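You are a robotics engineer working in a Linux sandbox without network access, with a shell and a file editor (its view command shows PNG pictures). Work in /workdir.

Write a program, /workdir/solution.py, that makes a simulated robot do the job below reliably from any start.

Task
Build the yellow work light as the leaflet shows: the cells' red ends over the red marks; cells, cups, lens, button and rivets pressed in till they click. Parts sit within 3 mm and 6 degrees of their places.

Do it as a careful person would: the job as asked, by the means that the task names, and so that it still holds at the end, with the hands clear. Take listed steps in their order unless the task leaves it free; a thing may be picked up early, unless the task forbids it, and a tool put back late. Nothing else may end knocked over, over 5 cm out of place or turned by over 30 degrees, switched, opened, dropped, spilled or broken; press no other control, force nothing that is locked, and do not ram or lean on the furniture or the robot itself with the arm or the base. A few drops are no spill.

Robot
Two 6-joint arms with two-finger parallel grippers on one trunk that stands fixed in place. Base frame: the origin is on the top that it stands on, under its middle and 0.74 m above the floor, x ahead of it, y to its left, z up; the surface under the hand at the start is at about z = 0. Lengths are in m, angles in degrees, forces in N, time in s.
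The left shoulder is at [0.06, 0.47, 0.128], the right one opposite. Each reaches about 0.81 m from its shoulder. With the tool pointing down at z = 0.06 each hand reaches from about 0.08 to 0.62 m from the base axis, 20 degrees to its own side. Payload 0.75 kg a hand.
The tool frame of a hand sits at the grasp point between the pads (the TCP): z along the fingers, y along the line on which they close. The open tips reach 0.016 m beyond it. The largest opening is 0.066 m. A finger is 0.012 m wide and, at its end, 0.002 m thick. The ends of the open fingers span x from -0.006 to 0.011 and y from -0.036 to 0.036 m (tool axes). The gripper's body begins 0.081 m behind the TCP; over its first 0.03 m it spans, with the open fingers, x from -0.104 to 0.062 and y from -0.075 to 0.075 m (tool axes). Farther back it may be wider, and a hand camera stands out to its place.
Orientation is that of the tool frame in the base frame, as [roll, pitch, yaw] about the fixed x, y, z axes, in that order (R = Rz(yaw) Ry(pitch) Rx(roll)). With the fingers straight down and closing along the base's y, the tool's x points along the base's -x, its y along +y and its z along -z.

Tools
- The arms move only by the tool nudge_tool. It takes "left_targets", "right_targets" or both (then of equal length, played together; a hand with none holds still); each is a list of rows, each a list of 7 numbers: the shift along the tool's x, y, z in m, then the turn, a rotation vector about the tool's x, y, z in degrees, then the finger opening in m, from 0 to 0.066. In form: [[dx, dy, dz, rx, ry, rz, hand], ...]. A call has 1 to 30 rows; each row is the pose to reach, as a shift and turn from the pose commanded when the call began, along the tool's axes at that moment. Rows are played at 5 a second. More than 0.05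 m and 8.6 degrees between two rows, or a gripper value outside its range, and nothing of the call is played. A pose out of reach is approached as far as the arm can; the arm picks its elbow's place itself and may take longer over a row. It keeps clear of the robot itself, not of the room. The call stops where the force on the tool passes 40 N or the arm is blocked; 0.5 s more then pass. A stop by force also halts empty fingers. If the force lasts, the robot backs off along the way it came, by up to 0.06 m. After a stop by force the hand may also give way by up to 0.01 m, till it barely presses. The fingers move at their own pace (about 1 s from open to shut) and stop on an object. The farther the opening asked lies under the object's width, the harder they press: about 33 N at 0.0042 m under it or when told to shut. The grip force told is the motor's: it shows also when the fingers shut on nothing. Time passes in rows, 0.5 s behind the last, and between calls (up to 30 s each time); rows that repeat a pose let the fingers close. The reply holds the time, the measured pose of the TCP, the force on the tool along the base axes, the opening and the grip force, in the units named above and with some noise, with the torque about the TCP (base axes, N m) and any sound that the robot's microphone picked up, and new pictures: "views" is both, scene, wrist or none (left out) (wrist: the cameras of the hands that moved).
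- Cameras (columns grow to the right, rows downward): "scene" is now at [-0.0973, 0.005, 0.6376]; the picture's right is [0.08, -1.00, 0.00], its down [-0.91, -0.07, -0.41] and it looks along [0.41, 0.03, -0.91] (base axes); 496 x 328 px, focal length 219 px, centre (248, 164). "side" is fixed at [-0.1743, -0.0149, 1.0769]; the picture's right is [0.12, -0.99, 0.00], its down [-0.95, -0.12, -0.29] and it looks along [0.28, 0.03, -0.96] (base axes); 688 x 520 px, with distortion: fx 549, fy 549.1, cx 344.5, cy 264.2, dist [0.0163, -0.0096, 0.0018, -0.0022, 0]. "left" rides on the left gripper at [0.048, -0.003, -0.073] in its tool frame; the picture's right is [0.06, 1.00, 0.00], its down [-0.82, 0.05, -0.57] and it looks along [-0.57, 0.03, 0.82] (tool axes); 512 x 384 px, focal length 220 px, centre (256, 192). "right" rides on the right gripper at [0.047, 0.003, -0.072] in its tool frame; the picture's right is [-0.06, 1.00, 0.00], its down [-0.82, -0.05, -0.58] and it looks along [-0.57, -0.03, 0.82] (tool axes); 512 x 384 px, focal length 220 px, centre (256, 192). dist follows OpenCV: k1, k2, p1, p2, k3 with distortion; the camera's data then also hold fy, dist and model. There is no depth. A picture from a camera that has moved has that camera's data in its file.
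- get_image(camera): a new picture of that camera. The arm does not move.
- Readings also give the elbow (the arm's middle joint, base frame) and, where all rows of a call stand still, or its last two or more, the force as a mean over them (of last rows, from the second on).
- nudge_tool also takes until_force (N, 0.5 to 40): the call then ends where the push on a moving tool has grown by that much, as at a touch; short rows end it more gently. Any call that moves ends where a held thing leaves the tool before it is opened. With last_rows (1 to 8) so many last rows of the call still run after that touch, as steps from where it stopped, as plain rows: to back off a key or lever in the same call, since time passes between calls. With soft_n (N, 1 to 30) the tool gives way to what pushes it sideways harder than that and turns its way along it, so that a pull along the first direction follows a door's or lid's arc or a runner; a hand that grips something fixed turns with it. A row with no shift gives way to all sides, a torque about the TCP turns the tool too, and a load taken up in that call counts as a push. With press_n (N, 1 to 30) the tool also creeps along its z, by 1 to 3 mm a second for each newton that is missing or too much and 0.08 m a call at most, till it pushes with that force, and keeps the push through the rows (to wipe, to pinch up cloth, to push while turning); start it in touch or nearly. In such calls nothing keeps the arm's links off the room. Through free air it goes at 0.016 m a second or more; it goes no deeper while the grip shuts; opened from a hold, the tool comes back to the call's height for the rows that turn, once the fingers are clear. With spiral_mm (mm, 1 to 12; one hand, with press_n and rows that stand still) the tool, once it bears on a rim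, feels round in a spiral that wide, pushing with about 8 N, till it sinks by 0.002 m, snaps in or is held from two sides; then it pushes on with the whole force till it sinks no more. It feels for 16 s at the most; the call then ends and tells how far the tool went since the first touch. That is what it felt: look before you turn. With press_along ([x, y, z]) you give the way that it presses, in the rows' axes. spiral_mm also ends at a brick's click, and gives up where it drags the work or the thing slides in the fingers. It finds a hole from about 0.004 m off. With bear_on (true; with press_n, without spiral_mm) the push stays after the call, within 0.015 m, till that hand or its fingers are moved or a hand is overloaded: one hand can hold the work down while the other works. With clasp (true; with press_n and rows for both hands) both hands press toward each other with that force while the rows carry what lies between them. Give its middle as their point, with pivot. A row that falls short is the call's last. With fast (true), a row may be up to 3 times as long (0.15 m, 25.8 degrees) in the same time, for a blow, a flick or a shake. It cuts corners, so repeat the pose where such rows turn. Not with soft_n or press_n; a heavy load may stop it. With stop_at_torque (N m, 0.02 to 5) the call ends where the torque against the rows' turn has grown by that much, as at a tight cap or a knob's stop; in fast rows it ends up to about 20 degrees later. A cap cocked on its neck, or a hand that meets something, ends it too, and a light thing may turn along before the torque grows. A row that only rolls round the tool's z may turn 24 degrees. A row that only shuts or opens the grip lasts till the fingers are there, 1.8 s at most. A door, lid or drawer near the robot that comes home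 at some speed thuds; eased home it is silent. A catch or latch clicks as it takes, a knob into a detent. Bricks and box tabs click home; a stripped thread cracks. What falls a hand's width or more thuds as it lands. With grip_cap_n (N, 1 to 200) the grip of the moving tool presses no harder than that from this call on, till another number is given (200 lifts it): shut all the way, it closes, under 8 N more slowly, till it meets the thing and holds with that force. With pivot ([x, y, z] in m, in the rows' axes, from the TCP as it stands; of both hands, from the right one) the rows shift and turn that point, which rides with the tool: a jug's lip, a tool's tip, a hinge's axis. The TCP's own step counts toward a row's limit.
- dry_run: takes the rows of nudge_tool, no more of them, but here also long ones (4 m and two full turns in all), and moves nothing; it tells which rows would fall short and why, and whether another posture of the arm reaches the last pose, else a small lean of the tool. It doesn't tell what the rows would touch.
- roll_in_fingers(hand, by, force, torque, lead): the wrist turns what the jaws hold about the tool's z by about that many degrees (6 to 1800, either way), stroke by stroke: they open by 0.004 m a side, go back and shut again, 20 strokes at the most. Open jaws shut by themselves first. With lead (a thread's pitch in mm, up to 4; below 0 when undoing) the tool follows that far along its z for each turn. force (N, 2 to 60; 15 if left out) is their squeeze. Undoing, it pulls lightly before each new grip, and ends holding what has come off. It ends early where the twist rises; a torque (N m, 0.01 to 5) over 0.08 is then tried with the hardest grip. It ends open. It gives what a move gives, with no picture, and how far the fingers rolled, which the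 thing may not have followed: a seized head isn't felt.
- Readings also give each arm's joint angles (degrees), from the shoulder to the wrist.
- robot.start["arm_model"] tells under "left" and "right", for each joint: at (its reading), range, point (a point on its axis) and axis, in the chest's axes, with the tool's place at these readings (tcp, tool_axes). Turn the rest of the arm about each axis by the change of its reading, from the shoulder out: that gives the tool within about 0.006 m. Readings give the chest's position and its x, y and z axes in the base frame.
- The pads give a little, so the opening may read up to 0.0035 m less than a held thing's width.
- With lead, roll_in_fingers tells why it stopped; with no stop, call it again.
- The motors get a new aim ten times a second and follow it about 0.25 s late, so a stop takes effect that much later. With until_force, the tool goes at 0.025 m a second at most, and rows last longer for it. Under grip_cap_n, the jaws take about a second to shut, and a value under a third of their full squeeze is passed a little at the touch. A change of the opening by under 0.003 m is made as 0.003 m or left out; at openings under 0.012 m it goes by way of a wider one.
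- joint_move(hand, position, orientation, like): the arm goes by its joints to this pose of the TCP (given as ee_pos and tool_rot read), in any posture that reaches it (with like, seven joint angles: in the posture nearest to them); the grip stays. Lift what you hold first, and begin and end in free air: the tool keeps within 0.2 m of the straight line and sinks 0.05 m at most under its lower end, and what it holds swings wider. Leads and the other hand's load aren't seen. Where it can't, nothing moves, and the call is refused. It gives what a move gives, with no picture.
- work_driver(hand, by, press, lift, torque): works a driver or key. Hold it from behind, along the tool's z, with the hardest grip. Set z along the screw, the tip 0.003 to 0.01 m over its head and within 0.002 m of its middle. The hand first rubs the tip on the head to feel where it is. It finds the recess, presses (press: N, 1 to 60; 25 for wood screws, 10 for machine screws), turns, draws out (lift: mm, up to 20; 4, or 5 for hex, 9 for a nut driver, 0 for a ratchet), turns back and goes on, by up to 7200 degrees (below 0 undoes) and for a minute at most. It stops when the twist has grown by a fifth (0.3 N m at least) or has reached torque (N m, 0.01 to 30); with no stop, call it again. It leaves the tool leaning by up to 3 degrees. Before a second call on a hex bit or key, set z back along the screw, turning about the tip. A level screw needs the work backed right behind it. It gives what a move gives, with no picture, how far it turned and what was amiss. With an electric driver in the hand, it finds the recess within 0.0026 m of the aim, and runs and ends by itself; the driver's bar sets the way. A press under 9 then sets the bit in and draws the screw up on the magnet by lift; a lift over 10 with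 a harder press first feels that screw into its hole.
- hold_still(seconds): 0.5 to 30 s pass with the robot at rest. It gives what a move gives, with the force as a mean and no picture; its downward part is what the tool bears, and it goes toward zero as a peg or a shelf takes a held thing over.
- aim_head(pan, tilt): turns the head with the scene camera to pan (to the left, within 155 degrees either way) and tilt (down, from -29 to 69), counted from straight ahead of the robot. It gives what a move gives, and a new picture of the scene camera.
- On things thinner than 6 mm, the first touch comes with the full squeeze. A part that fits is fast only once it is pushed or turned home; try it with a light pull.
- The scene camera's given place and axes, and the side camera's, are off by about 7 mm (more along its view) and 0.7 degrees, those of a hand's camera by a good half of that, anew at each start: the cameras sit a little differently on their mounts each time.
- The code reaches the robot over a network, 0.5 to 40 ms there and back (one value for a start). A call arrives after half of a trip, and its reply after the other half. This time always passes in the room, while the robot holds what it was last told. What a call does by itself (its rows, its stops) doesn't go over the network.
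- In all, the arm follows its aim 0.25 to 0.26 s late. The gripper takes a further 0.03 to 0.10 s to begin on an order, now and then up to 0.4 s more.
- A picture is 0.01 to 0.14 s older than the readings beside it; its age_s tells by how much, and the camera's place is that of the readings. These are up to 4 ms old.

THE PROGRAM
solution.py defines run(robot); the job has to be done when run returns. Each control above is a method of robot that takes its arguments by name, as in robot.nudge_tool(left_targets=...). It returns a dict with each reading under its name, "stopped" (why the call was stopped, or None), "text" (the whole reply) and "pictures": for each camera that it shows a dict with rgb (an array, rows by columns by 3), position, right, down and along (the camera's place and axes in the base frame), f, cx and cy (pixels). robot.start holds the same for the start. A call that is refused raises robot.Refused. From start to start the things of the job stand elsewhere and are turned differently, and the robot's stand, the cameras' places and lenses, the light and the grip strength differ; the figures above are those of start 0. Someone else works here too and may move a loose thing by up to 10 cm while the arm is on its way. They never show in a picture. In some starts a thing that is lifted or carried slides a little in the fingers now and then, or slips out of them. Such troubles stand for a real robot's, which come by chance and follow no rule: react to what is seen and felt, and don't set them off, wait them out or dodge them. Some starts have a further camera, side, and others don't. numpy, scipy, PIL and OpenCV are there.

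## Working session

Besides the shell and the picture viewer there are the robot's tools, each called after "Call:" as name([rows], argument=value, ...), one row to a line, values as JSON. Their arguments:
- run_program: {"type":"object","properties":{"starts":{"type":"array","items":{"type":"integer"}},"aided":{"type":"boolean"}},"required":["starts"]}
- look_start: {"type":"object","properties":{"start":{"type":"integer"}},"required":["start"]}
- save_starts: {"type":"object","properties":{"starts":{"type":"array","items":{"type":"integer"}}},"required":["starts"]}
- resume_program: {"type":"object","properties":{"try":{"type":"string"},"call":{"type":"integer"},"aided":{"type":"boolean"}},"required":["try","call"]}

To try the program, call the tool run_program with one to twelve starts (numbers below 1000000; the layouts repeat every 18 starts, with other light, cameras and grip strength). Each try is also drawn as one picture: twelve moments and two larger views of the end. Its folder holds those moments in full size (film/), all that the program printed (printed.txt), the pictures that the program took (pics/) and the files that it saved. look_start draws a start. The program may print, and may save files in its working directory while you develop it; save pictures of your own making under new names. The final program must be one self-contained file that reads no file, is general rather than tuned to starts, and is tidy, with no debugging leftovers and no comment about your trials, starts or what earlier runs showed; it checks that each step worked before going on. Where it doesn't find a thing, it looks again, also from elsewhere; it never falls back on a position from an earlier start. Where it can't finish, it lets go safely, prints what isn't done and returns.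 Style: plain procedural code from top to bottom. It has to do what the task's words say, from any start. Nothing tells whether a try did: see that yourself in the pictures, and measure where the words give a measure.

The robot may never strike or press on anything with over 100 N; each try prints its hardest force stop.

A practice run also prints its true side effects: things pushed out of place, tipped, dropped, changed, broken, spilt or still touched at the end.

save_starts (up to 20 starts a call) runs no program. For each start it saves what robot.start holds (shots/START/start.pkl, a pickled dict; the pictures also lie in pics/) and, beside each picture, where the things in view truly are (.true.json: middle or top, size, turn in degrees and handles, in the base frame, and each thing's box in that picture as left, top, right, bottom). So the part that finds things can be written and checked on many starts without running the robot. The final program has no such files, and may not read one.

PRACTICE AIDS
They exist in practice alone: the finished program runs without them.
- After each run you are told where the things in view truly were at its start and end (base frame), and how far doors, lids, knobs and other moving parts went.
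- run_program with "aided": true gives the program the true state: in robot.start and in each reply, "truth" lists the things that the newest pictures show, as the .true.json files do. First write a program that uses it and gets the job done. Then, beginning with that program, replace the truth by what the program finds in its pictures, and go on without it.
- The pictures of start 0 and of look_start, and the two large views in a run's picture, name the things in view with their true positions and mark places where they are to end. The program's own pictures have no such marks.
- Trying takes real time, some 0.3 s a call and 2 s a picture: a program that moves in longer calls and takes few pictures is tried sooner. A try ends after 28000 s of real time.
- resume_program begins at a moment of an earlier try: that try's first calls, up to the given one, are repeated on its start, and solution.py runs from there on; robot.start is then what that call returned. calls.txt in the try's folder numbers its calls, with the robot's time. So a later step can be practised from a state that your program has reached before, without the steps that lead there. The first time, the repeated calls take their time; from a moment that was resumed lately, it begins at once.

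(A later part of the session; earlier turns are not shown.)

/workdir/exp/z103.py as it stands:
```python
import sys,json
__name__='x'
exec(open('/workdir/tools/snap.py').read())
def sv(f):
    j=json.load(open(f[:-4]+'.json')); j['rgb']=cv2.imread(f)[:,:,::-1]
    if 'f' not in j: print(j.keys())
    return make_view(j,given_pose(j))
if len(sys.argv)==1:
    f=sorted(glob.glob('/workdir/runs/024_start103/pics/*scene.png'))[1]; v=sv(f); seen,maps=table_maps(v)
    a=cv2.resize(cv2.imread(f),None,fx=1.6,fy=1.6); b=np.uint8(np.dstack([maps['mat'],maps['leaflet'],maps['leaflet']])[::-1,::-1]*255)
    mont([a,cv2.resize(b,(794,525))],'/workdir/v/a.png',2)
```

```bash
cd /workdir; cat src/80_work.py
```

```text
# ---------------------------------------------------------------------------------------------
# Picking up, laying down and pressing in
# ---------------------------------------------------------------------------------------------

ASIDES = [(0, 0), (0, 0), (0, 0), (1, 0.7), (-1, -0.7), (-1, 0.7), (1, -0.7)]


def pick(job, thing, choice):
    arm, grasp, kind = choice["arm"], choice["grasp"], thing["kind"]
    hover = apply(thing["pose"], skin(kind))[:, 2].max() - apply(thing["pose"] @ grasp, TIP[:3, 3])[2] + 10
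    arm["tried"] += [thing["pose"] @ grasp, choice["target"] @ grasp]
    take_turn(job, arm)
    if not seen_by(job, thing, arm["hand"]):
        locate_around(job, look_at(job, arm, thing), thing["pose"][:3, 3])
    arm["grip"] = choice["opening"]
    travel(job, arm, raised(thing["pose"] @ grasp, hover + 8))
    run_up(job, arm, raised(thing["pose"] @ grasp, hover))
    if not locate(job, look(job, arm), thing, 9, 0.4):
        raise Trouble("the %s has moved" % kind)
    goal = thing["pose"] @ grasp
    align(job, arm, raised(goal, hover), TIP[:3, 3], 1.3)
    sink(job, arm, goal)
    if height_over(arm, goal) > 3:
        rise(job, arm, hover)
        raise Trouble("the fingers did not get round the %s" % kind)
    set_grip(job, arm, 0)
    arm.update(held=thing, width=choice["width"], hold=inv(stepped(grasp, step_between(goal, tool(arm)) * (1, 0, 1, 0, 1, 0))))
    if not on_light(job, kind, thing["pose"]):
        thing["home"] = thing["pose"]
    check_hold(arm)
    rise(job, arm, 22)
    check_hold(arm)
    find_hold(job, arm, look(job, arm))


def let_go(job, arm, height):
    """Opens a little, but not so far that the fingers' backs bear on anything, and goes up."""
    thing = arm["held"]
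    thing["pose"], arm["held"] = tool(arm) @ arm["hold"], None
    set_grip(job, arm, arm["width"] + 6)
    if arm["opening"] < arm["grip"] - 0.8:
        set_grip(job, arm, arm["opening"] - 3.2)
    rise(job, arm, height)
    set_grip(job, arm, 66)


def lay_down(job, arm, target):
    thing = arm["held"]
    travel(job, arm, raised(target, 20) @ inv(arm["hold"]))
    find_hold(job, arm, look(job, arm))
    run_up(job, arm, raised(target, 10) @ inv(arm["hold"]))
    sink(job, arm, raised(target, -2) @ inv(arm["hold"]))
    ease_off(job, arm)
    let_go(job, arm, apply(target, skin(thing["kind"]))[:, 2].max() + 20)
    thing["pose"] = resting(job, thing["kind"], thing["pose"])[0]
    locate(job, look(job, arm), thing, 12)


def set_aside(job, thing, site, then=None):
    thing["troubles"] = thing.get("troubles", 0) + 1
    choice = plan_aside(job, thing, site, then)
    if choice is None:
        raise Trouble("the %s cannot be gripped" % thing["kind"])
    pick(job, thing, choice)
    lay_down(job, choice["arm"], choice["target"])
    thing.update(troubles=0, laid=True)


def put_back(job, arm):
    """Lays the held part where it came from, or on another free spot."""
    thing = arm["held"]
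    around = obstacles(job, thing)
    for spots in chain([[thing["home"]]], islice(free_spots(job, thing, job["back"]["pose"]), 10)):
        costs = [pose_cost(arm, spot @ inv(arm["hold"]), arm["width"] + 7, around, 45) for spot in spots]
        if min(costs) < np.inf:
            return lay_down(job, arm, spots[np.argmin(costs)])
    raise Trouble("there is no room for the %s" % thing["kind"])


def feel(job, arm):
    """Feels round in a small spiral for a deep hole. On anything shallow this would only drag the light along."""
    play(job, arm, [arm["aim"]] * 2, press_n=6, spiral_mm=3, press_along=(-tool(arm)[2, :3]).tolist())
    arm.update(aim=arm["joints"], adrift=True)


def press(job, arm, forces):
    """Bears straight down with the fingertips, harder and harder, till something clicks."""
    aim, q, clicks = aim_at(arm, arm["joints"]), arm["joints"] + arm["offsets"], job["clicks"]
    levers = np.array([((tool(arm) - forward(arm["hand"], q + step)) @ TIP)[2, 3] for step in np.eye(6) * 0.01]) / (10 * RAD)
    for force in forces:
        reply = play(job, arm, [aim + GIVE * levers * (force - less) for less in (3, 0, 0)])
        if job["clicks"] > clicks or reply["stopped"]:
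            break
    ease_off(job, arm)


def track_light(job, view):
    """Corrects the light's pose as far as a picture adds to what is known."""
    back = job["back"]
    fit = refine(view, shape_of(back), back["pose"], belief(back["pose"], (1, 1, 1, 0.3, 0.3, 0.3)), neighbours(job, back), (4, 3, 2.5, 2))
    if fit["score"] > 0.4 and fit["count"] > 15:
        back["pose"] = fit["pose"]


def doubt_at(point, certainty):
    """How far sideways a point of the light may be off, where a picture gives its pose this certainty."""
    lever = np.c_[np.eye(3), np.cross(np.eye(3), point).T * RAD][:2]
    return np.sqrt(np.linalg.eigvalsh(lever @ np.linalg.inv(certainty / 8 + belief(np.eye(4), (5, 5, 2, 1, 1, 3))[1]) @ lever.T).max())


def foresee(job, arm, pose):
    """The certainty that a picture from this pose would give of the light, past the held part."""
    back, view = job["back"], dict(arm["optics"], pose=pose @ arm["mount"])
    lines = outline(view, shape_of(back), back["pose"], [(shape_of(arm["held"]), pose @ arm["hold"])])
    seen = inv(view["pose"]) @ back["pose"]
    slopes = edge_slopes(view, seen, lines["edges"][:, :3], image_normals(view, seen, lines["edges"])[1])
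    return 0.6 * slopes.T @ (slopes * lines["weight"][:, None])


def find_light(job, view):
    job["light lost"] = not any(locate(job, view, job["back"], radius, least) for least in (0.65, None) for radius in (10, 28))
    return not job["light lost"]


def sight_seat(job, arm, goal, seat):
    """Looks at the light past the held part, from near the pose at which the part goes in."""
    back, around, choices = job["back"], obstacles(job, arm["held"]), []
    beside = unit(goal[:3, 1] * (1, 1, 0))
    for forth, aside in ((forth, aside) for forth in (-15, 15, 50, 85) for aside in (0, -60, 60)):
        pose = within_reach(arm, shift(*(forth * np.cross((0, 0, 1), beside) + aside * beside)) @ raised(goal, 30))
        if suits(arm, pose, 0) and clearance(around, apply(pose, moving_points(arm)), 8) >= 8:
            choices.append((doubt_at(seat, foresee(job, arm, pose)), np.hypot(forth, aside) / 250, pose))
    for doubt, _, pose in sorted(choices, key=lambda choice: sum(choice[:2]))[:3]:
        travel(job, arm, pose, easing=0.6)
        if find_light(job, look(job, arm)) and doubt_at(seat, back["certainty"]) < doubt + 1.2:
            return
    raise Trouble("the %s's seat is not in sight" % arm["held"]["kind"])


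def held_level(job, arm, place):
    """Whether the held part is still level. One that has pivoted on a wall would jam if it were pressed."""
    find_hold(job, arm, look(job, arm))
    return (arm["held"]["pose"] @ inv(job["back"]["pose"] @ place))[2, 2] > np.cos(4 * RAD)


def correct_depth(arm, early):
    """A part that touches down too early lies farther along the camera's line of sight than was thought."""
    sight = unit((arm["hold"] - arm["mount"])[:3, 3])
    drop = -tool(arm)[2, :3] @ sight
    if drop > 0.5 and early > 0:
        arm["hold"] = shift(*sight * min(early, 5) / drop) @ arm["hold"]


def insert(job, arm, place):
    """Brings the held part between its guides, presses it if it is to click, and lets go."""
    back, kind, clicks = job["back"], arm["held"]["kind"], job["clicks"]
    fit = FITS[kind]
    hover, pressed, presses = fit["entry"] - fit["release"] + 5, fit["clicks"] and not fit["release"], 0

    def goal(height, aside=(0, 0)):
        return back["pose"] @ shift(*aside, height) @ place @ inv(arm["hold"])

    def under(height):
        return job["clicks"] > clicks or height_over(arm, goal(-fit["release"])) < height

    for attempt, aside in enumerate(ASIDES):
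        sight_seat(job, arm, goal(hover), place[:3, 3])
        travel(job, arm, goal(hover + 5), 4)
        run_up(job, arm, goal(hover))
        view = look(job, arm)
        find_hold(job, arm, view)
        track_light(job, view)
        align(job, arm, goal(hover, aside), arm["hold"][:3, 3], 0.6)
        sink(job, arm, goal(0 if fit["release"] else -2, aside))
        check_hold(arm)
        if not under(fit["guided"]) and attempt % 2 and kind in ("button", "rivet"):
            feel(job, arm)
        elif kind == "rivet":
            correct_depth(arm, height_over(arm, goal(hover - 5.5)))
        if pressed and job["clicks"] == clicks and under(max(fit["guided"], 6)) and (kind != "cell" or held_level(job, arm, place)):
            press(job, arm, (10, 17, 24, 31))
            presses += 1
        if job["clicks"] > clicks or under(fit["snug"] + 0.25 * attempt) and (attempt or not pressed):
            return let_go(job, arm, 45)
        rise(job, arm, 10 - height_over(arm, goal(hover)))
        if presses == 3:
            break
    raise Trouble("the %s does not go in" % kind)


def tamp(job, thing):
    """Presses a part that stands in its guides with the fingertips."""
    kind, back = thing["kind"], job["back"]
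    top = apply(inv(back["pose"]), thing["pose"][:3, 3] * (1, 1, 0) + (0, 0, apply(thing["pose"], skin(kind))[:, 2].max()))
    opening, around = 12 if kind == "cup" else 0, obstacles(job, thing)
    choices = [(arm, shift(*top) @ turn(z=yaw) @ turn(y=180 - lean) @ inv(TIP), lean)
               for arm in job["arms"].values() for yaw in range(0, 360, 30) for lean in (0, 12, -12, 24)]
    costs = [pose_cost(arm, back["pose"] @ place, opening, around, 40) + abs(lean) / 4
             + np.linalg.norm(step_between(tool(arm), back["pose"] @ place)) / 150 for arm, place, lean in choices]
    if min(costs) == np.inf:
        raise Trouble("the %s cannot be pressed" % kind)
    arm, place, _ = choices[np.argmin(costs)]
    arm["tried"].append(back["pose"] @ place)
    take_turn(job, arm)
    arm["grip"] = opening
    travel(job, arm, raised(back["pose"] @ place, 22))
    clicks, meant = job["clicks"], inv(back["pose"]) @ thing["pose"]
    if not find_light(job, look(job, arm)):
        raise Trouble("the light is not where it was")
    thing["pose"] = back["pose"] @ meant
    run_up(job, arm, raised(back["pose"] @ place, 8))
    align(job, arm, raised(back["pose"] @ place, 8), TIP[:3, 3], 1.2)
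    sink(job, arm, raised(back["pose"] @ place, -14))
    if job["clicks"] == clicks:
        press(job, arm, (12, 19, 26, 33, 50))
    rise(job, arm, 45)
    set_grip(job, arm, 66)


def add_to_light(job, thing, seat):
    back, (x, y, z) = job["back"], seat[:3, 3]
    if thing["kind"] == "cell":
        added = [box(x - 32.3, x + 20.3, -6.5, 6.5, 5, 19, "green", False), box(x + 20.3, x + 32.3, -6.5, 6.5, 5, 19, "red", False)]
    else:
        added = [(kind, tuple(np.add(size, (x, y, z, x, y, z) if kind == "box" else (x, y, z, z, 0, 0))), surface, edges)
                 for kind, size, surface, edges in SOLIDS[form_of(thing)] if (kind, surface) != ("box", "hole")]
    back["solids"] = back.get("solids", SOLIDS["back"]) + added
    back["shape"] = shape(back["solids"], 2.5)
    forget(job, thing)
    job["left"][thing["kind"]] -= 1
    for arm in job["arms"].values():
        arm["tried"] = []


def next_part(job, kind):
    """The part to take next: one that was left on the light, else the least tried and nearest."""
    misled = sum(kind == other for other, _ in job["refuted"]) % 4 > 1
    for search in (sweep, survey) if misled else (survey, sweep):
        if not things_of(job, kind):
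            search(job, kind)
    if not things_of(job, kind):
        job["refuted"] = []
        raise Trouble("no %s is in sight" % kind)
    return min(things_of(job, kind), key=lambda thing: (
        not on_light(job, kind, thing["pose"]), thing.get("troubles", 0),
        from_shoulder(nearer_arm(job, thing)["hand"], thing["pose"][:3, 3]) * (not thing.get("laid"))))


def lies_home(job, view, thing, seat):
    """Whether a picture shows a part lying level and down on its seat."""
    found = locate(job, view, thing, 6)
    off = inv(job["back"]["pose"] @ seat) @ thing["pose"]
    return found and np.linalg.norm(off[:2, 3]) < 3.5 and off[2, 3] < 2.8 and off[2, 2] > np.cos(3.5 * RAD)


def fit_part(job, kind, seat):
    """One go at a step of the leaflet; tells whether the step is done."""
    if np.linalg.norm((job["site"] - job["back"]["pose"])[:2, 3]) > 40 and not any(prepare_site(job) for _ in range(8)):
        return False
    thing = next_part(job, kind)
    if not inspect(job, nearer_arm(job, thing), thing):
        return False
    targets = seats(job, kind, seat)
    choice = plan(job, thing, thing["pose"], targets, DEAREST)
    if choice is None:
        set_aside(job, thing, job["back"]["pose"], targets)
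        return False
    arm, place = choice["arm"], inv(job["back"]["pose"]) @ choice["target"]
    pick(job, thing, choice)
    clicks = job["clicks"]
    insert(job, arm, place)
    view = look(job, arm)
    track_light(job, view)
    if FITS[kind]["clicks"] and job["clicks"] == clicks:
        tamp(job, thing)
    done = job["clicks"] > clicks if FITS[kind]["clicks"] else lies_home(job, view, thing, seat)
    if done:
        add_to_light(job, thing, seat)
    return done


def regain_light(job):
    """Finds the light again, with the head's camera if a hand's does not, and with it what lies on it."""
    back, before = job["back"], job["back"]["pose"]
    riders = [thing for thing in job["things"] if on_light(job, thing["kind"], thing["pose"])]
    if not seek(job, nearer_arm(job, back), back):
        back["pose"] = glimpse(job, "back" if job["left"]["front"] else "front", before)
        if not seek(job, nearer_arm(job, back), back):
            back["pose"] = before
            raise Trouble("the light is not in sight")
    for thing in riders:
        thing["pose"] = back["pose"] @ inv(before) @ thing["pose"]
    job["light lost"] = False


def recover(job):
    """Frees the hands after a trouble, and finds the light again if it was lost."""
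    for arm in job["arms"].values():
        thing = arm["held"]
        if thing and not holding(arm):
            thing.update(pose=resting(job, thing["kind"], tool(arm) @ arm["hold"])[0], sure=False)
            arm["held"] = None
            rise(job, arm, 35)
        if arm["held"]:
            put_back(job, arm)
        elif arm["grip"] < 66:
            rise(job, arm, 20)
            set_grip(job, arm, 66)
    if job["light lost"]:
        regain_light(job)


def prepare_site(job):
    """One go at getting the back to where it can be built on; tells whether it is there."""
    back = job["back"]
    site, near = choose_site(job)
    if np.linalg.norm(step_between(site, back["pose"])[[0, 1, 5]]) < 12:
        job["site"] = site
        return True
    arm = nearer_arm(job, back)
    for gap, thing in near:
        if not thing["sure"]:
            inspect(job, arm, thing)
            return False
    if near and near[0][0] < 14:
        if inspect(job, arm, near[0][1]):
            set_aside(job, near[0][1], site)
        return False
    choice = plan(job, back, back["pose"], [site, site @ turn(z=180)])
    if choice is None:
        raise Trouble("the back cannot be gripped")
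    job["light lost"] = True
    pick(job, back, choice)
    lay_down(job, choice["arm"], choice["target"])
    job["light lost"], job["site"] = False, site
    return True


def persist(job, tries, step, *details):
    for _ in range(tries):
        try:
            recover(job)
            if step(job, *details):
                return True
        except Trouble as trouble:
            print("Trying again:", trouble)
    return False


def find_back(job):
    back = job["back"] = next_part(job, "back")
    if not calibrate(job, nearer_arm(job, back)):
        forget(job, back)
    return back["sure"]


def correct_head(job):
    """Learns from the back, whose place is known now, how far off the head's camera is."""
    bias = (job["back"]["pose"] - glimpse(job, "back", job["back"]["pose"]))[:3, 3]
    if np.linalg.norm(bias) < 50:
        shift_rough(job, bias)
    return True


def ready_arms(job):
    job["light lost"] = not all(arm["known"] or calibrate(job, arm) for arm in job["arms"].values())
    return not job["light lost"]


def new_job(robot):
    arms = {hand: {"hand": hand, "offsets": np.zeros(6), "mount": nominal_mount(hand), "known": False,
                   "grip": 66.0, "adrift": True, "held": None, "tried": []} for hand in SHOULDERS}
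    job = {"robot": robot, "arms": arms, "things": [], "refuted": [], "bias": np.zeros(3), "leaflet": flat(470, 0, 0),
           "leaflet seen": False, "light lost": False, "clicks": 0,
           "left": {kind: max(1, sum(kind == step[0] for step in STEPS)) for kind in FOOTPRINTS}}
    take_readings(job, robot.start)
    for arm in arms.values():
        arm["aim"] = arm["joints"]
    return job
```

```bash
cd /workdir; python3 exp/z103.py; grep -n "SHORT\|TEXT" runs/024_start107/trace.txt | grep -v "heard: snap" | head; cat tools/hooks.py
```

```text
# ===== development hooks (not part of the final program) =====
import pickle as _pk, time as _time, copy as _copy, os as _os, traceback as _tb
np.set_printoptions(precision=1, suppress=True, linewidth=220)
_S = {'calls': 0, 't': 0, 'truth': None, 'job': None, 'snaps': []}
_OUT = []
def _say(*a):
    line = '%3d %5.0f ' % (_S['calls'], _S['t']) + ' '.join(str(x) for x in a)
    _OUT.append(line)
    with open('trace.txt', 'a') as f: f.write(line + '\n')
class _Robot:
    def __init__(self, r): self._r = r; self.start = r.start; self.Refused = r.Refused
    def __getattr__(self, n):
        def call(**k):
            r = getattr(self._r, n)(**k)
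            if n != 'dry_run': _S['calls'] += 1
            if n == 'nudge_tool' and not r['stopped'] and r['time'] - _S['t'] < 0.2 * len(k.get('left_targets') or k.get('right_targets')) + 0.4:
                _say('   SHORT', len(k.get('left_targets') or k.get('right_targets')), '%.1f' % (r['time'] - _S['t']), [x for x in r if not x.startswith(('left_', 'right_'))], [l[:300] for l in r['text'].split('\n') if not l.startswith(('time', 'left_', 'right_', 'chest', 'head', 'truth'))])
            _S['t'] = r.get('time', _S['t'])
            if r.get('truth'): _S['truth'] = r['truth']
            extra = [l for l in r['text'].split('\n') if not l.startswith(('time', 'left', 'right', 'chest', 'head', 'stops so', 'truth'))]
            if extra and n != 'dry_run': _say('   TEXT', ' | '.join(extra)[:260])
            _S['last'] = r
            return r
        return call
def _p(T): return np.r_[T[:3, 3], Rotation.from_matrix(T[:3, :3]).as_euler('xyz', degrees=True)]
def _state(job): return _pk.dumps({k: ({h: {a: b for a, b in arm.items() if a != 'optics'} for h, arm in v.items()} if k == 'arms' else v) for k, v in job.items() if k != 'robot'})
def _wrap(name, after=None, before=None):
    if name not in globals(): return
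    f = globals()[name]
    def g(*a, **k):
        b = before(*a, **k) if before else None
        t = _time.process_time(); r = f(*a, **k); _S['dt'] = _time.process_time() - t
        if after: after(r, b, *a, **k)
        return r
    globals()[name] = g
def _true(name):
    T = _S['truth'] or []
    T = T['things'] if isinstance(T, dict) else T
    return [t for t in T if name in t['name']]
_NAMES = {'back': 'light back', 'front': 'light front'}
def _rel():
    b = _true('light back')
    if not b: return ''
    B = flat(b[0]['centre'][0] * 1000, b[0]['centre'][1] * 1000, b[0]['yaw']); out = []
    for t in _true(''):
        c = apply(inv(B), np.array(t['centre']) * 1000)
        if abs(c[0]) < 110 and abs(c[1]) < 32 and t is not b[0]: out.append('%s%s y%d t%d' % (t['name'].split()[-1], c, wrap(t['yaw'] - b[0]['yaw']), t['tilt']))
    return 'back %s %s | ' % (b[0]['centre'], b[0]['yaw']) + '; '.join(out[-5:])
def _look(r, b, job, arm):
    _S['snaps'].append((_S['calls'], arm['hand'], _state(job), {k: v for k, v in r['picture'].items() if k != 'rgb'}, _S['truth']))
_wrap('look', _look)
_wrap('best_fit', lambda r, b, job, view, thing, radius: _say('  fit', thing['kind'], 'r%d' % radius, 's%.2f n%.0f' % (r['score'], r['count']), 'step', step_between(thing['pose'], r['pose']), 'at', _p(r['pose'] @ inv(lying(thing['kind'])))[[0, 1, 2, 5]], '%.1fs' % _S['dt']))
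_wrap('find_hold', lambda r, b, job, arm, view: _say('  hold', b is not arm['hold'], 'step', step_between(inv(b), inv(arm['hold'])) * -1, 'open %.1f' % arm['opening']), lambda job, arm, view: arm['hold'])
_wrap('track_light', lambda r, b, job, view: _say('  track', step_between(b, job['back']['pose'])), lambda job, view: job['back']['pose'])
_wrap('solve_arm', lambda r, b, arm, o, s, *a: _say('  solve', arm['hand'], len(s), 'agree %d waist %.1f' % (r[2], r[1]), 'off', arm['offsets'], 'mount', step_between(arm['first mount'], arm['mount']), 'back', _p(r[0])[[0, 1, 5]], '%.1fs' % _S['dt']))
_wrap('sight_back', lambda r, b, *a: r[0] is None and _say('  sight_back failed'))
_wrap('sight_seat', lambda r, b, job, arm, goal, seat: _say('  sight', step_between(goal, tool(arm))[:2].round(), 'doubt %.2f' % doubt_at(seat, job['back']['certainty']), 'foreseen %.2f' % doubt_at(seat, foresee(job, arm, tool(arm)))))
def _plan(r, b, job, thing, pose, targets, *a):
    r = r or {'cost': np.inf}
    if pose is thing['pose']: _say(' plan', thing['kind'], 'cost %.1f' % r['cost'], *((r['arm']['hand'], 'open', r['opening'], 'tool', _p(pose @ r['grasp']), '->', _p(r['target'] @ r['grasp'])) if 'arm' in r else ()), '%.1fs' % _S['dt'])
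_wrap('plan', _plan)
_wrap('choose_site', lambda r, b, job: _say(' site', _p(r[0])[[0, 1, 5]], [(round(g), t['kind'], t['sure']) for g, t in r[1]]))
_wrap('take_stock', lambda r, b, job, view: _say(' stock', 'leaf', _p(job['leaflet'])[[0, 1, 5]], ' '.join('%s(%.0f,%.0f)' % (t['kind'], *footing(t)[:2, 3]) for t in job['things']), '%.1fs' % _S['dt']))
def _miss(arm, goal, point=TIP[:3, 3]): return np.r_[apply(tool(arm), point) - apply(goal, point), goal[:3, :3] @ step_between(goal, tool(arm))[3:]]
_wrap('align', lambda r, b, job, arm, goal, point, tol: _say('  align', _S['calls'] - b[0], 'from', b[1], 'to', _miss(arm, goal, point), 'trim', np.round(arm['bias'] * 100).astype(int)), lambda job, arm, goal, point, tol: (_S['calls'], _miss(arm, goal, point)))
def _run_up(r, b, job, arm, goal):
    _S['ups'] = (_S.get('ups', []) + [str(_miss(arm, goal)) + str(np.round(joints_for(arm, goal) - arm['joints'], 2))])[-6:]
    _S['upq'] = joints_for(arm, goal)
_wrap('run_up', _run_up)
def _sink_before(job, arm, goal): _S['sink'] = (goal, [])
def _sink_after(r, b, job, arm, goal): _say('  sink', ' '.join(_S['sink'][1]), 'miss', _miss(arm, goal)); _S['sink'] = None
_wrap('sink', _sink_after, _sink_before)
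_wrap('play', lambda r, b, job, arm, *a, **k: _S.get('sink') and _S['sink'][1].append('%.1f,%.1f,%.1f/%.0f' % (*_miss(arm, _S['sink'][0])[:3], arm['force'][2])))
_wrap('reset_aim', lambda r, b, job, arm: _say('  reset', arm['hand'], np.round((arm['aim'] - arm['joints']) * 100).astype(int)))
_wrap('set_grip', lambda r, b, job, arm, o: o == 0 and _say('  grip %.1f' % arm['opening'], _S['last'][arm['hand'] + '_grasp_force']))
def _press_before(job, arm, *a): _S['sink'] = (tool(arm), [])
def _press_after(r, b, job, arm, *a): _say('  press', ' '.join(_S['sink'][1])); _S['sink'] = None
_wrap('press', _press_after, _press_before)
_wrap('add_to_light', lambda r, b, job, thing, seat: _say('DONE', thing['kind'], 'by hand', _p(inv(job['back']['pose']) @ thing['pose'])[:3] - seat[:3, 3], _rel()))
_wrap('feel', lambda r, b, job, arm: _say('  feel moved', _miss(arm, b), 'F', arm['force']), lambda job, arm: tool(arm))
_print = print
def print(*a):
    if str(a[0]).startswith(('Trying', 'Not done', 'The work')): _say('TROUBLE' if a[0].startswith('Try') else 'RESULT', *a)
    if 'come onto' in str(a[-1]): _say('  ups', _S['upq'], *_S['ups'])
    _print(*a)
_wrap('tamp', None, lambda job, thing: _say(' tamp', _rel()))
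_wrap('held_level', lambda r, b, *a: _say('  level', r))
_wrap('correct_depth', lambda r, b, arm, early: early > 0 and _say('  depth %.1f' % early))
_wrap('inspect', lambda r, b, job, arm, thing: _say(' inspect', thing['kind'], r))
def _checkpoint(job, kind, seat):
    n = [i for i, s in enumerate(STEPS) if s[1] is seat][0]; _S['job'] = job
    _say('STEP', n, kind)
    _pk.dump((n, _S['calls'], _state(job)), open('ck_%03d.pkl' % _S['calls'], 'wb'))
    if n >= _STOP: raise SystemExit
_wrap('fit_part', None, _checkpoint)
_run = run
def run(robot):
    R = _Robot(robot)
    try:
        if _RESUME:
            n, _S['calls'], st = _pk.load(open(_RESUME, 'rb')); job = _pk.loads(st); job['robot'] = R
            job.setdefault('clicks', 0); job.setdefault('light lost', False); take_readings(job, robot.start)
            for arm in job['arms'].values(): arm['adrift'] = True
            build(job, STEPS[n:]); persist(job, 3, clear_hands)
        else:
            _run(R)
    except SystemExit:
        pass
    except Exception:
        _say('CRASH', _tb.format_exc()[-900:]); print(_OUT[-1])
    finally:
        _say('END', 'cpu %.0f' % _time.process_time()); print(_OUT[-1])
        _pk.dump(_S['snaps'], open('snaps.pkl', 'wb'))
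```

View /workdir/v/a.png

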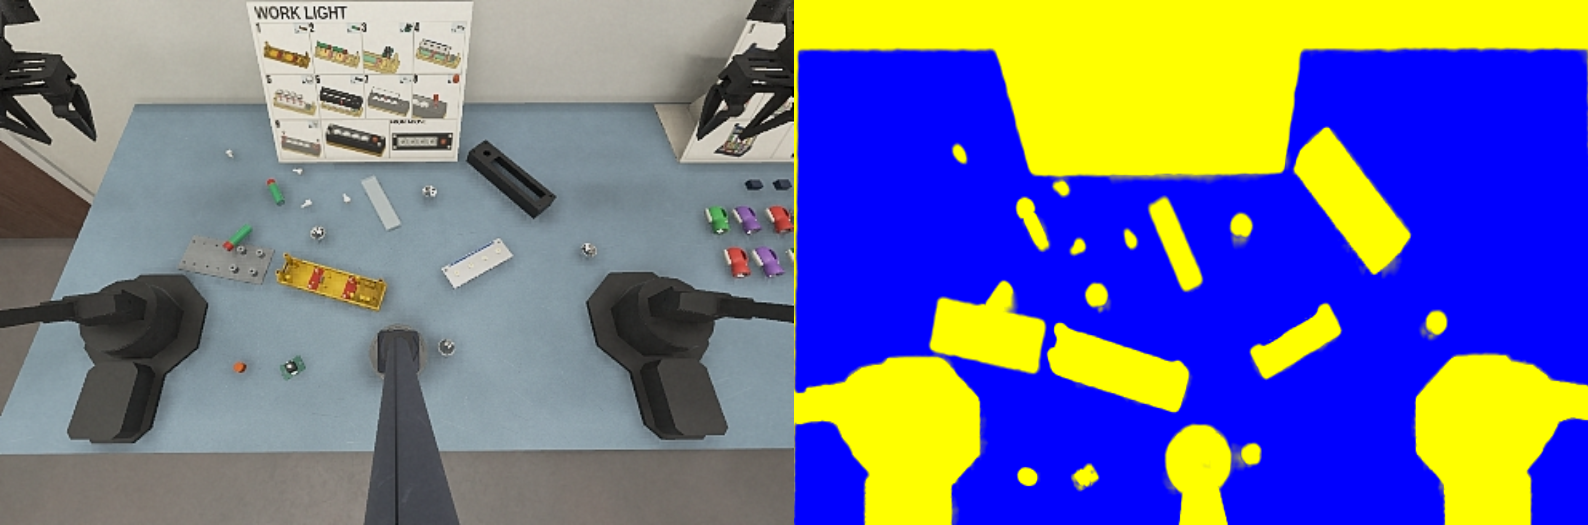

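```bash
cd /workdir; cat src/60_look.py
```

```text
# ---------------------------------------------------------------------------------------------
# Close looks with a hand's camera
# ---------------------------------------------------------------------------------------------

REACHES = (6, 4, 3, 2.5, 2, 2)
ROUND = ("cup", "button")


def nominal_mount(hand):
    side = np.sign(SHOULDERS[hand][1])
    right, along = unit(np.array([0.0595 * side, 0.998, 0])), unit(np.array([-0.574, 0.0343 * side, 0.818]))
    mount = shift(47.5, -3 * side, -72.5)
    mount[:3, :3] = Rotation.from_matrix(np.array([right, np.cross(along, right), along]).T).as_matrix()
    return mount


def look(job, arm):
    picture = play(job, arm, [arm["aim"]], views="wrist")["pictures"][arm["hand"]]
    view = make_view(picture, tool(arm) @ arm["mount"])
    hide_fingers(view, arm["mount"], arm["opening"])
    arm["optics"] = {key: view[key] for key in ("f", "centre", "open")}
    if arm["held"]:
        arm["held"]["pose"] = tool(arm) @ arm["hold"]
    return dict(view, picture=picture, hand=arm["hand"])


def neighbours(job, thing):
    return [(shape_of(other), other["pose"]) for other in job["things"] if other is not thing and other["sure"]
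            and np.linalg.norm(other["pose"][:2, 3] - thing["pose"][:2, 3]) < 45 + reach_of(other) + reach_of(thing)]


def reach_of(thing):
    return FOOTPRINTS[thing["kind"]][0] / 2


def on_light(job, kind, pose):
    if kind in ("back", "stand"):
        return False
    x, y, z = apply(inv(job["back"]["pose"]), pose[:3, 3])
    return abs(x) < 105 and abs(y) < 28 and z > 8


def resting(job, kind, pose):
    """The belief that a thing rests on the table, the stand or the light, about where the pose puts it."""
    if on_light(job, kind, pose):
        return belief(pose, (6, 6, 3, 3, 3, 5 if len(SHAPES[kind]["boxes"]) else 0.1), pose)
    foot = pose @ inv(lying(kind))
    gap = min([np.linalg.norm(np.maximum(abs(apply(inv(stand["pose"]), foot[:3, 3])[:2]) - (90, 40), 0))
               for stand in things_of(job, "stand") if kind != "stand"], default=99)
    leaning = kind == "cell" and gap < 33
    level = flat(foot[0, 3], foot[1, 3], heading(foot[:, 0]), 6 if gap == 0 else 2 * leaning)
    spread = (20, 20, 2.5 if gap < 10 or leaning else 1, 0.5, 8 if leaning else 0.5, 0.1 if kind in ROUND else 15)
    return belief(level @ lying(kind), spread, level)


def search_turns(job, thing, radius):
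    """By which angles a thing may be turned from how it is thought to lie."""
    kind = thing["kind"]
    if kind in ROUND or radius < 20 or on_light(job, kind, thing["pose"]):
        return (0,)
    circle = 180 if kind in ("switch", "lens") else 360
    if radius > 50 or kind in ("switch", "rivet"):
        return range(0, circle, 6 if reach_of(thing) > 50 else 15)
    return [flip + yaw for flip in range(0, 180 if thing["sure"] else circle, 180) for yaw in (0, -4, 4, -8, 8)]


def pictured(job, pose):
    """Whether a find lies behind the leaflet's foot, and so is only a drawing on it."""
    x, y, _ = apply(inv(job["leaflet"]), pose[:3, 3])
    return x > 15 and abs(y) < 205


def best_fit(job, view, thing, radius):
    """Seeks a thing within `radius` of where it is thought to be."""
    kind, solid, others = thing["kind"], shape_of(thing), neighbours(job, thing)
    view = dict(view, open=view["open"].copy())
    for twin in things_of(job, kind):
        if twin is not thing and twin["sure"] and (radius > 28 or not thing["sure"]):
            hide(view, apply(twin["pose"], skin(kind)))
    starts = [slide(view, solid, footing(thing) @ turn(z=yaw) @ lying(kind), radius, others)
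              for yaw in search_turns(job, thing, radius)]
    fits = []
    for _, pose in sorted(starts, key=lambda start: pictured(job, start[1]) - start[0])[:3]:
        level, certainty = resting(job, kind, pose)
        fits.append(refine(view, solid, pose, (shift(*(thing["pose"] - level)[:2, 3]) @ level, certainty), others, REACHES))
    return max(fits, key=merit)


def locate(job, view, thing, radius, least=None):
    """Sets a thing's pose from a picture, and tells whether it was found there."""
    fit = best_fit(job, view, thing, radius)
    found = fit["score"] > (least or (0.48 if reach_of(thing) > 30 else 0.55)) and fit["count"] > 9 and not pictured(job, fit["pose"])
    if found:
        thing.update(pose=fit["pose"], sure=True, certainty=fit["certainty"], seer=view["hand"])
    return found


def in_sight(view, thing):
    """The share of a thing that lies in the open part of a picture."""
    local = apply(inv(view["pose"]) @ thing["pose"], skin(thing["kind"]))
    return np.mean(sample(view["open"], project(view, local)) * (local[:, 2] > 30) * (np.linalg.norm(local, axis=1) < 330))


def seen_by(job, thing, hand):
    """Whether this hand measured the thing. The two arms agree at the light, but not far from it."""
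    return thing is job["back"] or thing["sure"] and thing["seer"] == hand


def locate_around(job, view, point):
    """Finds the things near a point that this hand has not measured yet."""
    for thing in sorted(job["things"], key=lambda thing: -reach_of(thing)):
        near = np.linalg.norm(thing["pose"][:2, 3] - point[:2]) < 130 + reach_of(thing)
        if near and not seen_by(job, thing, view["hand"]) and in_sight(view, thing) > (0.5 if reach_of(thing) > 50 else 0.9):
            locate(job, view, thing, 28)


def viewpoints(job, arm, point, distance, leans, margin=12):
    """The clear poses from which the camera sees a point from above, with their joint angles and leans."""
    points, around, found = moving_points(arm), obstacles(job, arm["held"]), []
    for lean, roll in leans:
        for yaw in range(0, 360, 30):
            pose = shift(*point) @ turn(z=yaw) @ turn(y=180 - lean) @ turn(x=roll) @ shift(0.14 * distance - 47.5, 0, 72.5 - distance)
            q, swept = joints_for(arm, pose), apply(pose, points)
            if suits(arm, pose, 5) and swept[:, 2].min() > 30 + margin and clearance(around, swept, margin) >= margin:
                found.append((pose, q, np.hypot(lean, roll)))
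    return found


def look_at(job, arm, thing, distance=165, margin=12):
    """Takes a picture of a thing, a long one lying across it."""
    def cost(choice):
        pose, q, lean = choice
        lengthwise = abs(pose[:3, 0] @ footing(thing)[:3, 0]) * (reach_of(thing) > 30)
        return lean / 12 + abs(q - arm["joints"])[3:].max() / 150 + abs(q[5]) / 150 + 3 * lengthwise ** 2

    for leans in (((0, 0), (15, 0), (0, -15), (0, 15)), ((30, 0), (15, -25), (15, 25), (-15, 0), (42, 0))):
        for farther in (0, 45):
            choices = viewpoints(job, arm, footing(thing)[:3, 3], distance + farther, leans, margin)
            if choices:
                travel(job, arm, min(choices, key=cost)[0], margin, 0.7)
                return look(job, arm)
    raise Trouble("the %s cannot be looked at" % thing["kind"])


def nearer_arm(job, thing):
    return min(job["arms"].values(), key=lambda arm: np.linalg.norm(SHOULDERS[arm["hand"]] - thing["pose"][:3, 3]) - 150 * arm["known"])


def other_arm(job, arm):
    return next(other for other in job["arms"].values() if other is not arm)


def take_turn(job, arm):
    park(job, other_arm(job, arm))


def forget(job, thing):
    job["things"] = [other for other in job["things"] if other is not thing]


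def seek(job, arm, thing):
    """Looks closely at a thing and at what lies round it, and from farther off if it is not where it was."""
    take_turn(job, arm)
    for distance, radius in ((165, 28), (215, 50), (255, 110)):
        view = look_at(job, arm, thing, distance + reach_of(thing) / 5)
        found = locate(job, view, thing, radius)
        locate_around(job, view, thing["pose"][:3, 3])
        if found:
            return radius < 50 or locate(job, look_at(job, arm, thing, 165 + reach_of(thing) / 5), thing, 28)
    return False


def sweep(job, kind):
    """Looks the table over with the hands' cameras, spot by spot, till a thing of this kind is known."""
    for x, y in ((x, y * side) for side in SIDES[::-1] for x, y in ((170, 110), (370, 110), (400, 370), (190, 290))):
        spot = {"kind": kind, "pose": shift(x, y) @ lying(kind)}
        arm = nearer_arm(job, spot)
        take_turn(job, arm)
        take_stock(job, look_at(job, arm, spot, 280))
        if things_of(job, kind):
            return


def inspect(job, arm, thing):
    """Makes sure of a loose thing. One that is not there, or never was where a hand can go, is forgotten."""
    try:
        found = seek(job, arm, thing)
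    except Trouble:
        if thing["sure"]:
            raise
        found = False
    if not found:
        forget(job, thing)
        job["refuted"].append((thing["kind"], footing(thing)[:2, 3]))
    return found


def find_hold(job, arm, view):
    """Measures how the part sits in the fingers. That it has slid or pivoted is believed only if that fits clearly better."""
    thing, pose, pads = arm["held"], tool(arm) @ arm["hold"], tool(arm) @ shift(3.5, 0, 10)
    thing["pose"], long = pose, reach_of(thing) > 30
    solid, others = shape_of(thing), neighbours(job, thing)
    axes = pads @ turn(y=heading(-pads[2, (2, 0)]))
    starts = [slide(view, solid, pads @ turn(y=pitch) @ inv(pads) @ pose, 10 if long else 6, others, axes[:3, (0, 2)].T * [[long], [1]])
              for pitch in ((0, -5, 5, -10, 10, -15, 15) if long else (0,))]
    fits = [(1.12, refine(view, solid, pose, belief(pose, (0.5 + 0.5 * long, 0.25, 0.4, 0.5, 0.5, 0.5), axes), others, REACHES))]
    spread = (2, 0.25, 1.5, 0.5, 2, 0.5) if long else (0.4, 0.25, 1.5, 0.5, 0.5, 0.5)
    for _, start in [(0, pose)] + sorted(starts, key=lambda start: -start[0])[:2]:
        fits.append((1, refine(view, solid, start, belief(start, spread, axes), others, REACHES)))
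    fit = max(fits, key=lambda pair: pair[0] * merit(pair[1]))[1]
    if fit["score"] > 0.45:
        thing["pose"], arm["hold"] = fit["pose"], inv(tool(arm)) @ fit["pose"]


# ---------------------------------------------------------------------------------------------
# Learning where an arm truly is, from pictures of the light's back
# ---------------------------------------------------------------------------------------------

def swung(hand, angle):
    """The turn about an arm's waist."""
    return shift(*SHOULDERS[hand]) @ turn(z=angle) @ shift(*-SHOULDERS[hand])


def solve_arm(arm, other, sightings, known, spread):
    """Sets the joints' offsets and the camera's seat that explain the sightings.

    A waist's offset shows only where both arms see the same thing. So this gives the other arm's,
    along with the back's pose and the number of sightings that agree.
    """
    def mounted(x):
        return stepped(TIP, x[9:15]) @ inv(TIP) @ arm["first mount"]

    def placed(x):
        return swung(other["hand"], x[15]) @ flat(*(np.r_[known[:2, 3], heading(known[:, 0])] + x[:3]))

    def misses(x):
        eye, back = mounted(x), placed(x)
        return np.array([weights @ step_between(seen, inv(forward(arm["hand"], q + x[3:9]) @ eye) @ back)
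                         for q, seen, weights in sightings])

    spreads = np.r_[spread, spread, spread / 3, 1, 1.5, 1.5, 3, 3, 3, 0.2, 0.2, 0.4, 0.5, 0.5, 0.3, 1]
    x, sizes = np.zeros(16), 0
    for _ in range(4):
        x = least_squares(lambda x: np.r_[(misses(x) / np.hypot(1, sizes / 3)).ravel(), x / spreads], x, method="lm").x
        sizes = np.linalg.norm(misses(x), axis=1, keepdims=True)
    arm["offsets"], arm["mount"] = x[3:9], mounted(x)
    return placed(x), x[15], np.sum(sizes < 8)


def sight_back(job, arm, view, radius, turns, heights):
    """The back's pose in a picture, without trusting the arm: as a pose, and as a sighting for solve_arm."""
    back = job["back"]
    starts = [slide(view, shape_of(back), raised(back["pose"], z) @ turn(z=yaw), radius) for yaw in turns for z in heights]
    fits = [refine(view, shape_of(back), pose, belief(pose, (30, 30, 30, 10, 10, 10)), reaches=(9, 7, 6) + REACHES)
            for _, pose in sorted(starts, key=lambda start: -start[0])[:4]]
    fit = max(fits, key=merit)
    if fit["score"] < 0.5 or fit["count"] < 40:
        return None, None
    noise = 0.3 * np.linalg.inv(fit["certainty"] + 1e-4 * np.eye(6)) + np.diag([0.2, 0.2, 0.2, 0.05, 0.05, 0.05]) ** 2
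    return fit["pose"], (arm["joints"], inv(view["pose"]) @ fit["pose"], np.linalg.inv(np.linalg.cholesky(noise)))


def spread_out(choices, count):
    """So many viewpoints whose wrists differ most, in the order of the hand's turn."""
    if not choices:
        return []
    wrists = np.array([q[3:] * (1, 1.5, 0.35) for _, q, _ in choices])
    chosen = [int(np.linalg.norm(wrists - wrists.mean(axis=0), axis=1).argmax())]
    while len(chosen) < min(count, len(choices)):
        chosen.append(int(np.linalg.norm(wrists[:, None] - wrists[chosen], axis=2).min(axis=1).argmax()))
    return sorted((choices[number] for number in chosen), key=lambda choice: choice[1][5])


def shift_rough(job, by):
    """Shifts all that is known only from the head's camera."""
    job["bias"], job["leaflet"] = job["bias"] + by, shift(*by) @ job["leaflet"]
    for thing in job["things"]:
        thing["pose"] = thing["pose"] if thing["sure"] else shift(*by) @ thing["pose"]


def correct_waist(job, arm, angle):
    """Swings what an arm has measured along with its waist's offset."""
    swing, before = swung(arm["hand"], angle), job["back"]["pose"]
    arm["offsets"] = arm["offsets"] + (angle, 0, 0, 0, 0, 0)
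    for thing in job["things"]:
        thing["pose"] = swing @ thing["pose"] if thing["sure"] else thing["pose"]
    shift_rough(job, (swing @ before - before)[:3, 3])


def calibrate(job, arm):
    """Tells whether the arm is known now; if not, all stays as it was."""
    back, before, other = job["back"], job["back"]["pose"], other_arm(job, arm)
    take_turn(job, arm)
    view = look_at(job, arm, back, 215, 30)
    arm["mount"] = arm["first mount"] = fit_mount(view["picture"], nominal_mount(arm["hand"]), arm["opening"])
    turns = [flip + yaw for flip in (0, 180) for yaw in (-8, -4, 0, 4, 8)]
    pose, sighting = sight_back(job, arm, look(job, arm), 66, turns, (-12, 0, 12))
    if pose is None:
        return False
    prior, sightings = (before, 0.6) if back["sure"] else (pose, 100), [sighting]
    back["pose"], waist, agreeing = solve_arm(arm, other, sightings, *prior)
    choices = []
    for leans in (((0, 0), (22, 0), (-12, 0), (8, -20), (8, 20)), ((35, 0), (-25, 0), (25, -22), (25, 22), (0, -32), (0, 32))):
        choices += viewpoints(job, arm, raised(back["pose"], 15)[:3, 3], 175, leans, 18) if len(choices) < 15 else []
    for goal, _, _ in spread_out(choices, 6):
        travel(job, arm, goal, 15, 0.6)
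        pose, sighting = sight_back(job, arm, look(job, arm), 30, (-3, 0, 3), (0,))
        if pose is not None:
            sightings.append(sighting)
            back["pose"], waist, agreeing = solve_arm(arm, other, sightings, *prior)
    pose, back["pose"] = back["pose"], before
    if agreeing < 3 or len(sightings) < 4:
        arm["offsets"] = np.zeros(6)
        return False
    correct_waist(job, other, waist)
    back.update(pose=pose, sure=True)
    arm["known"] = True
    return True
```

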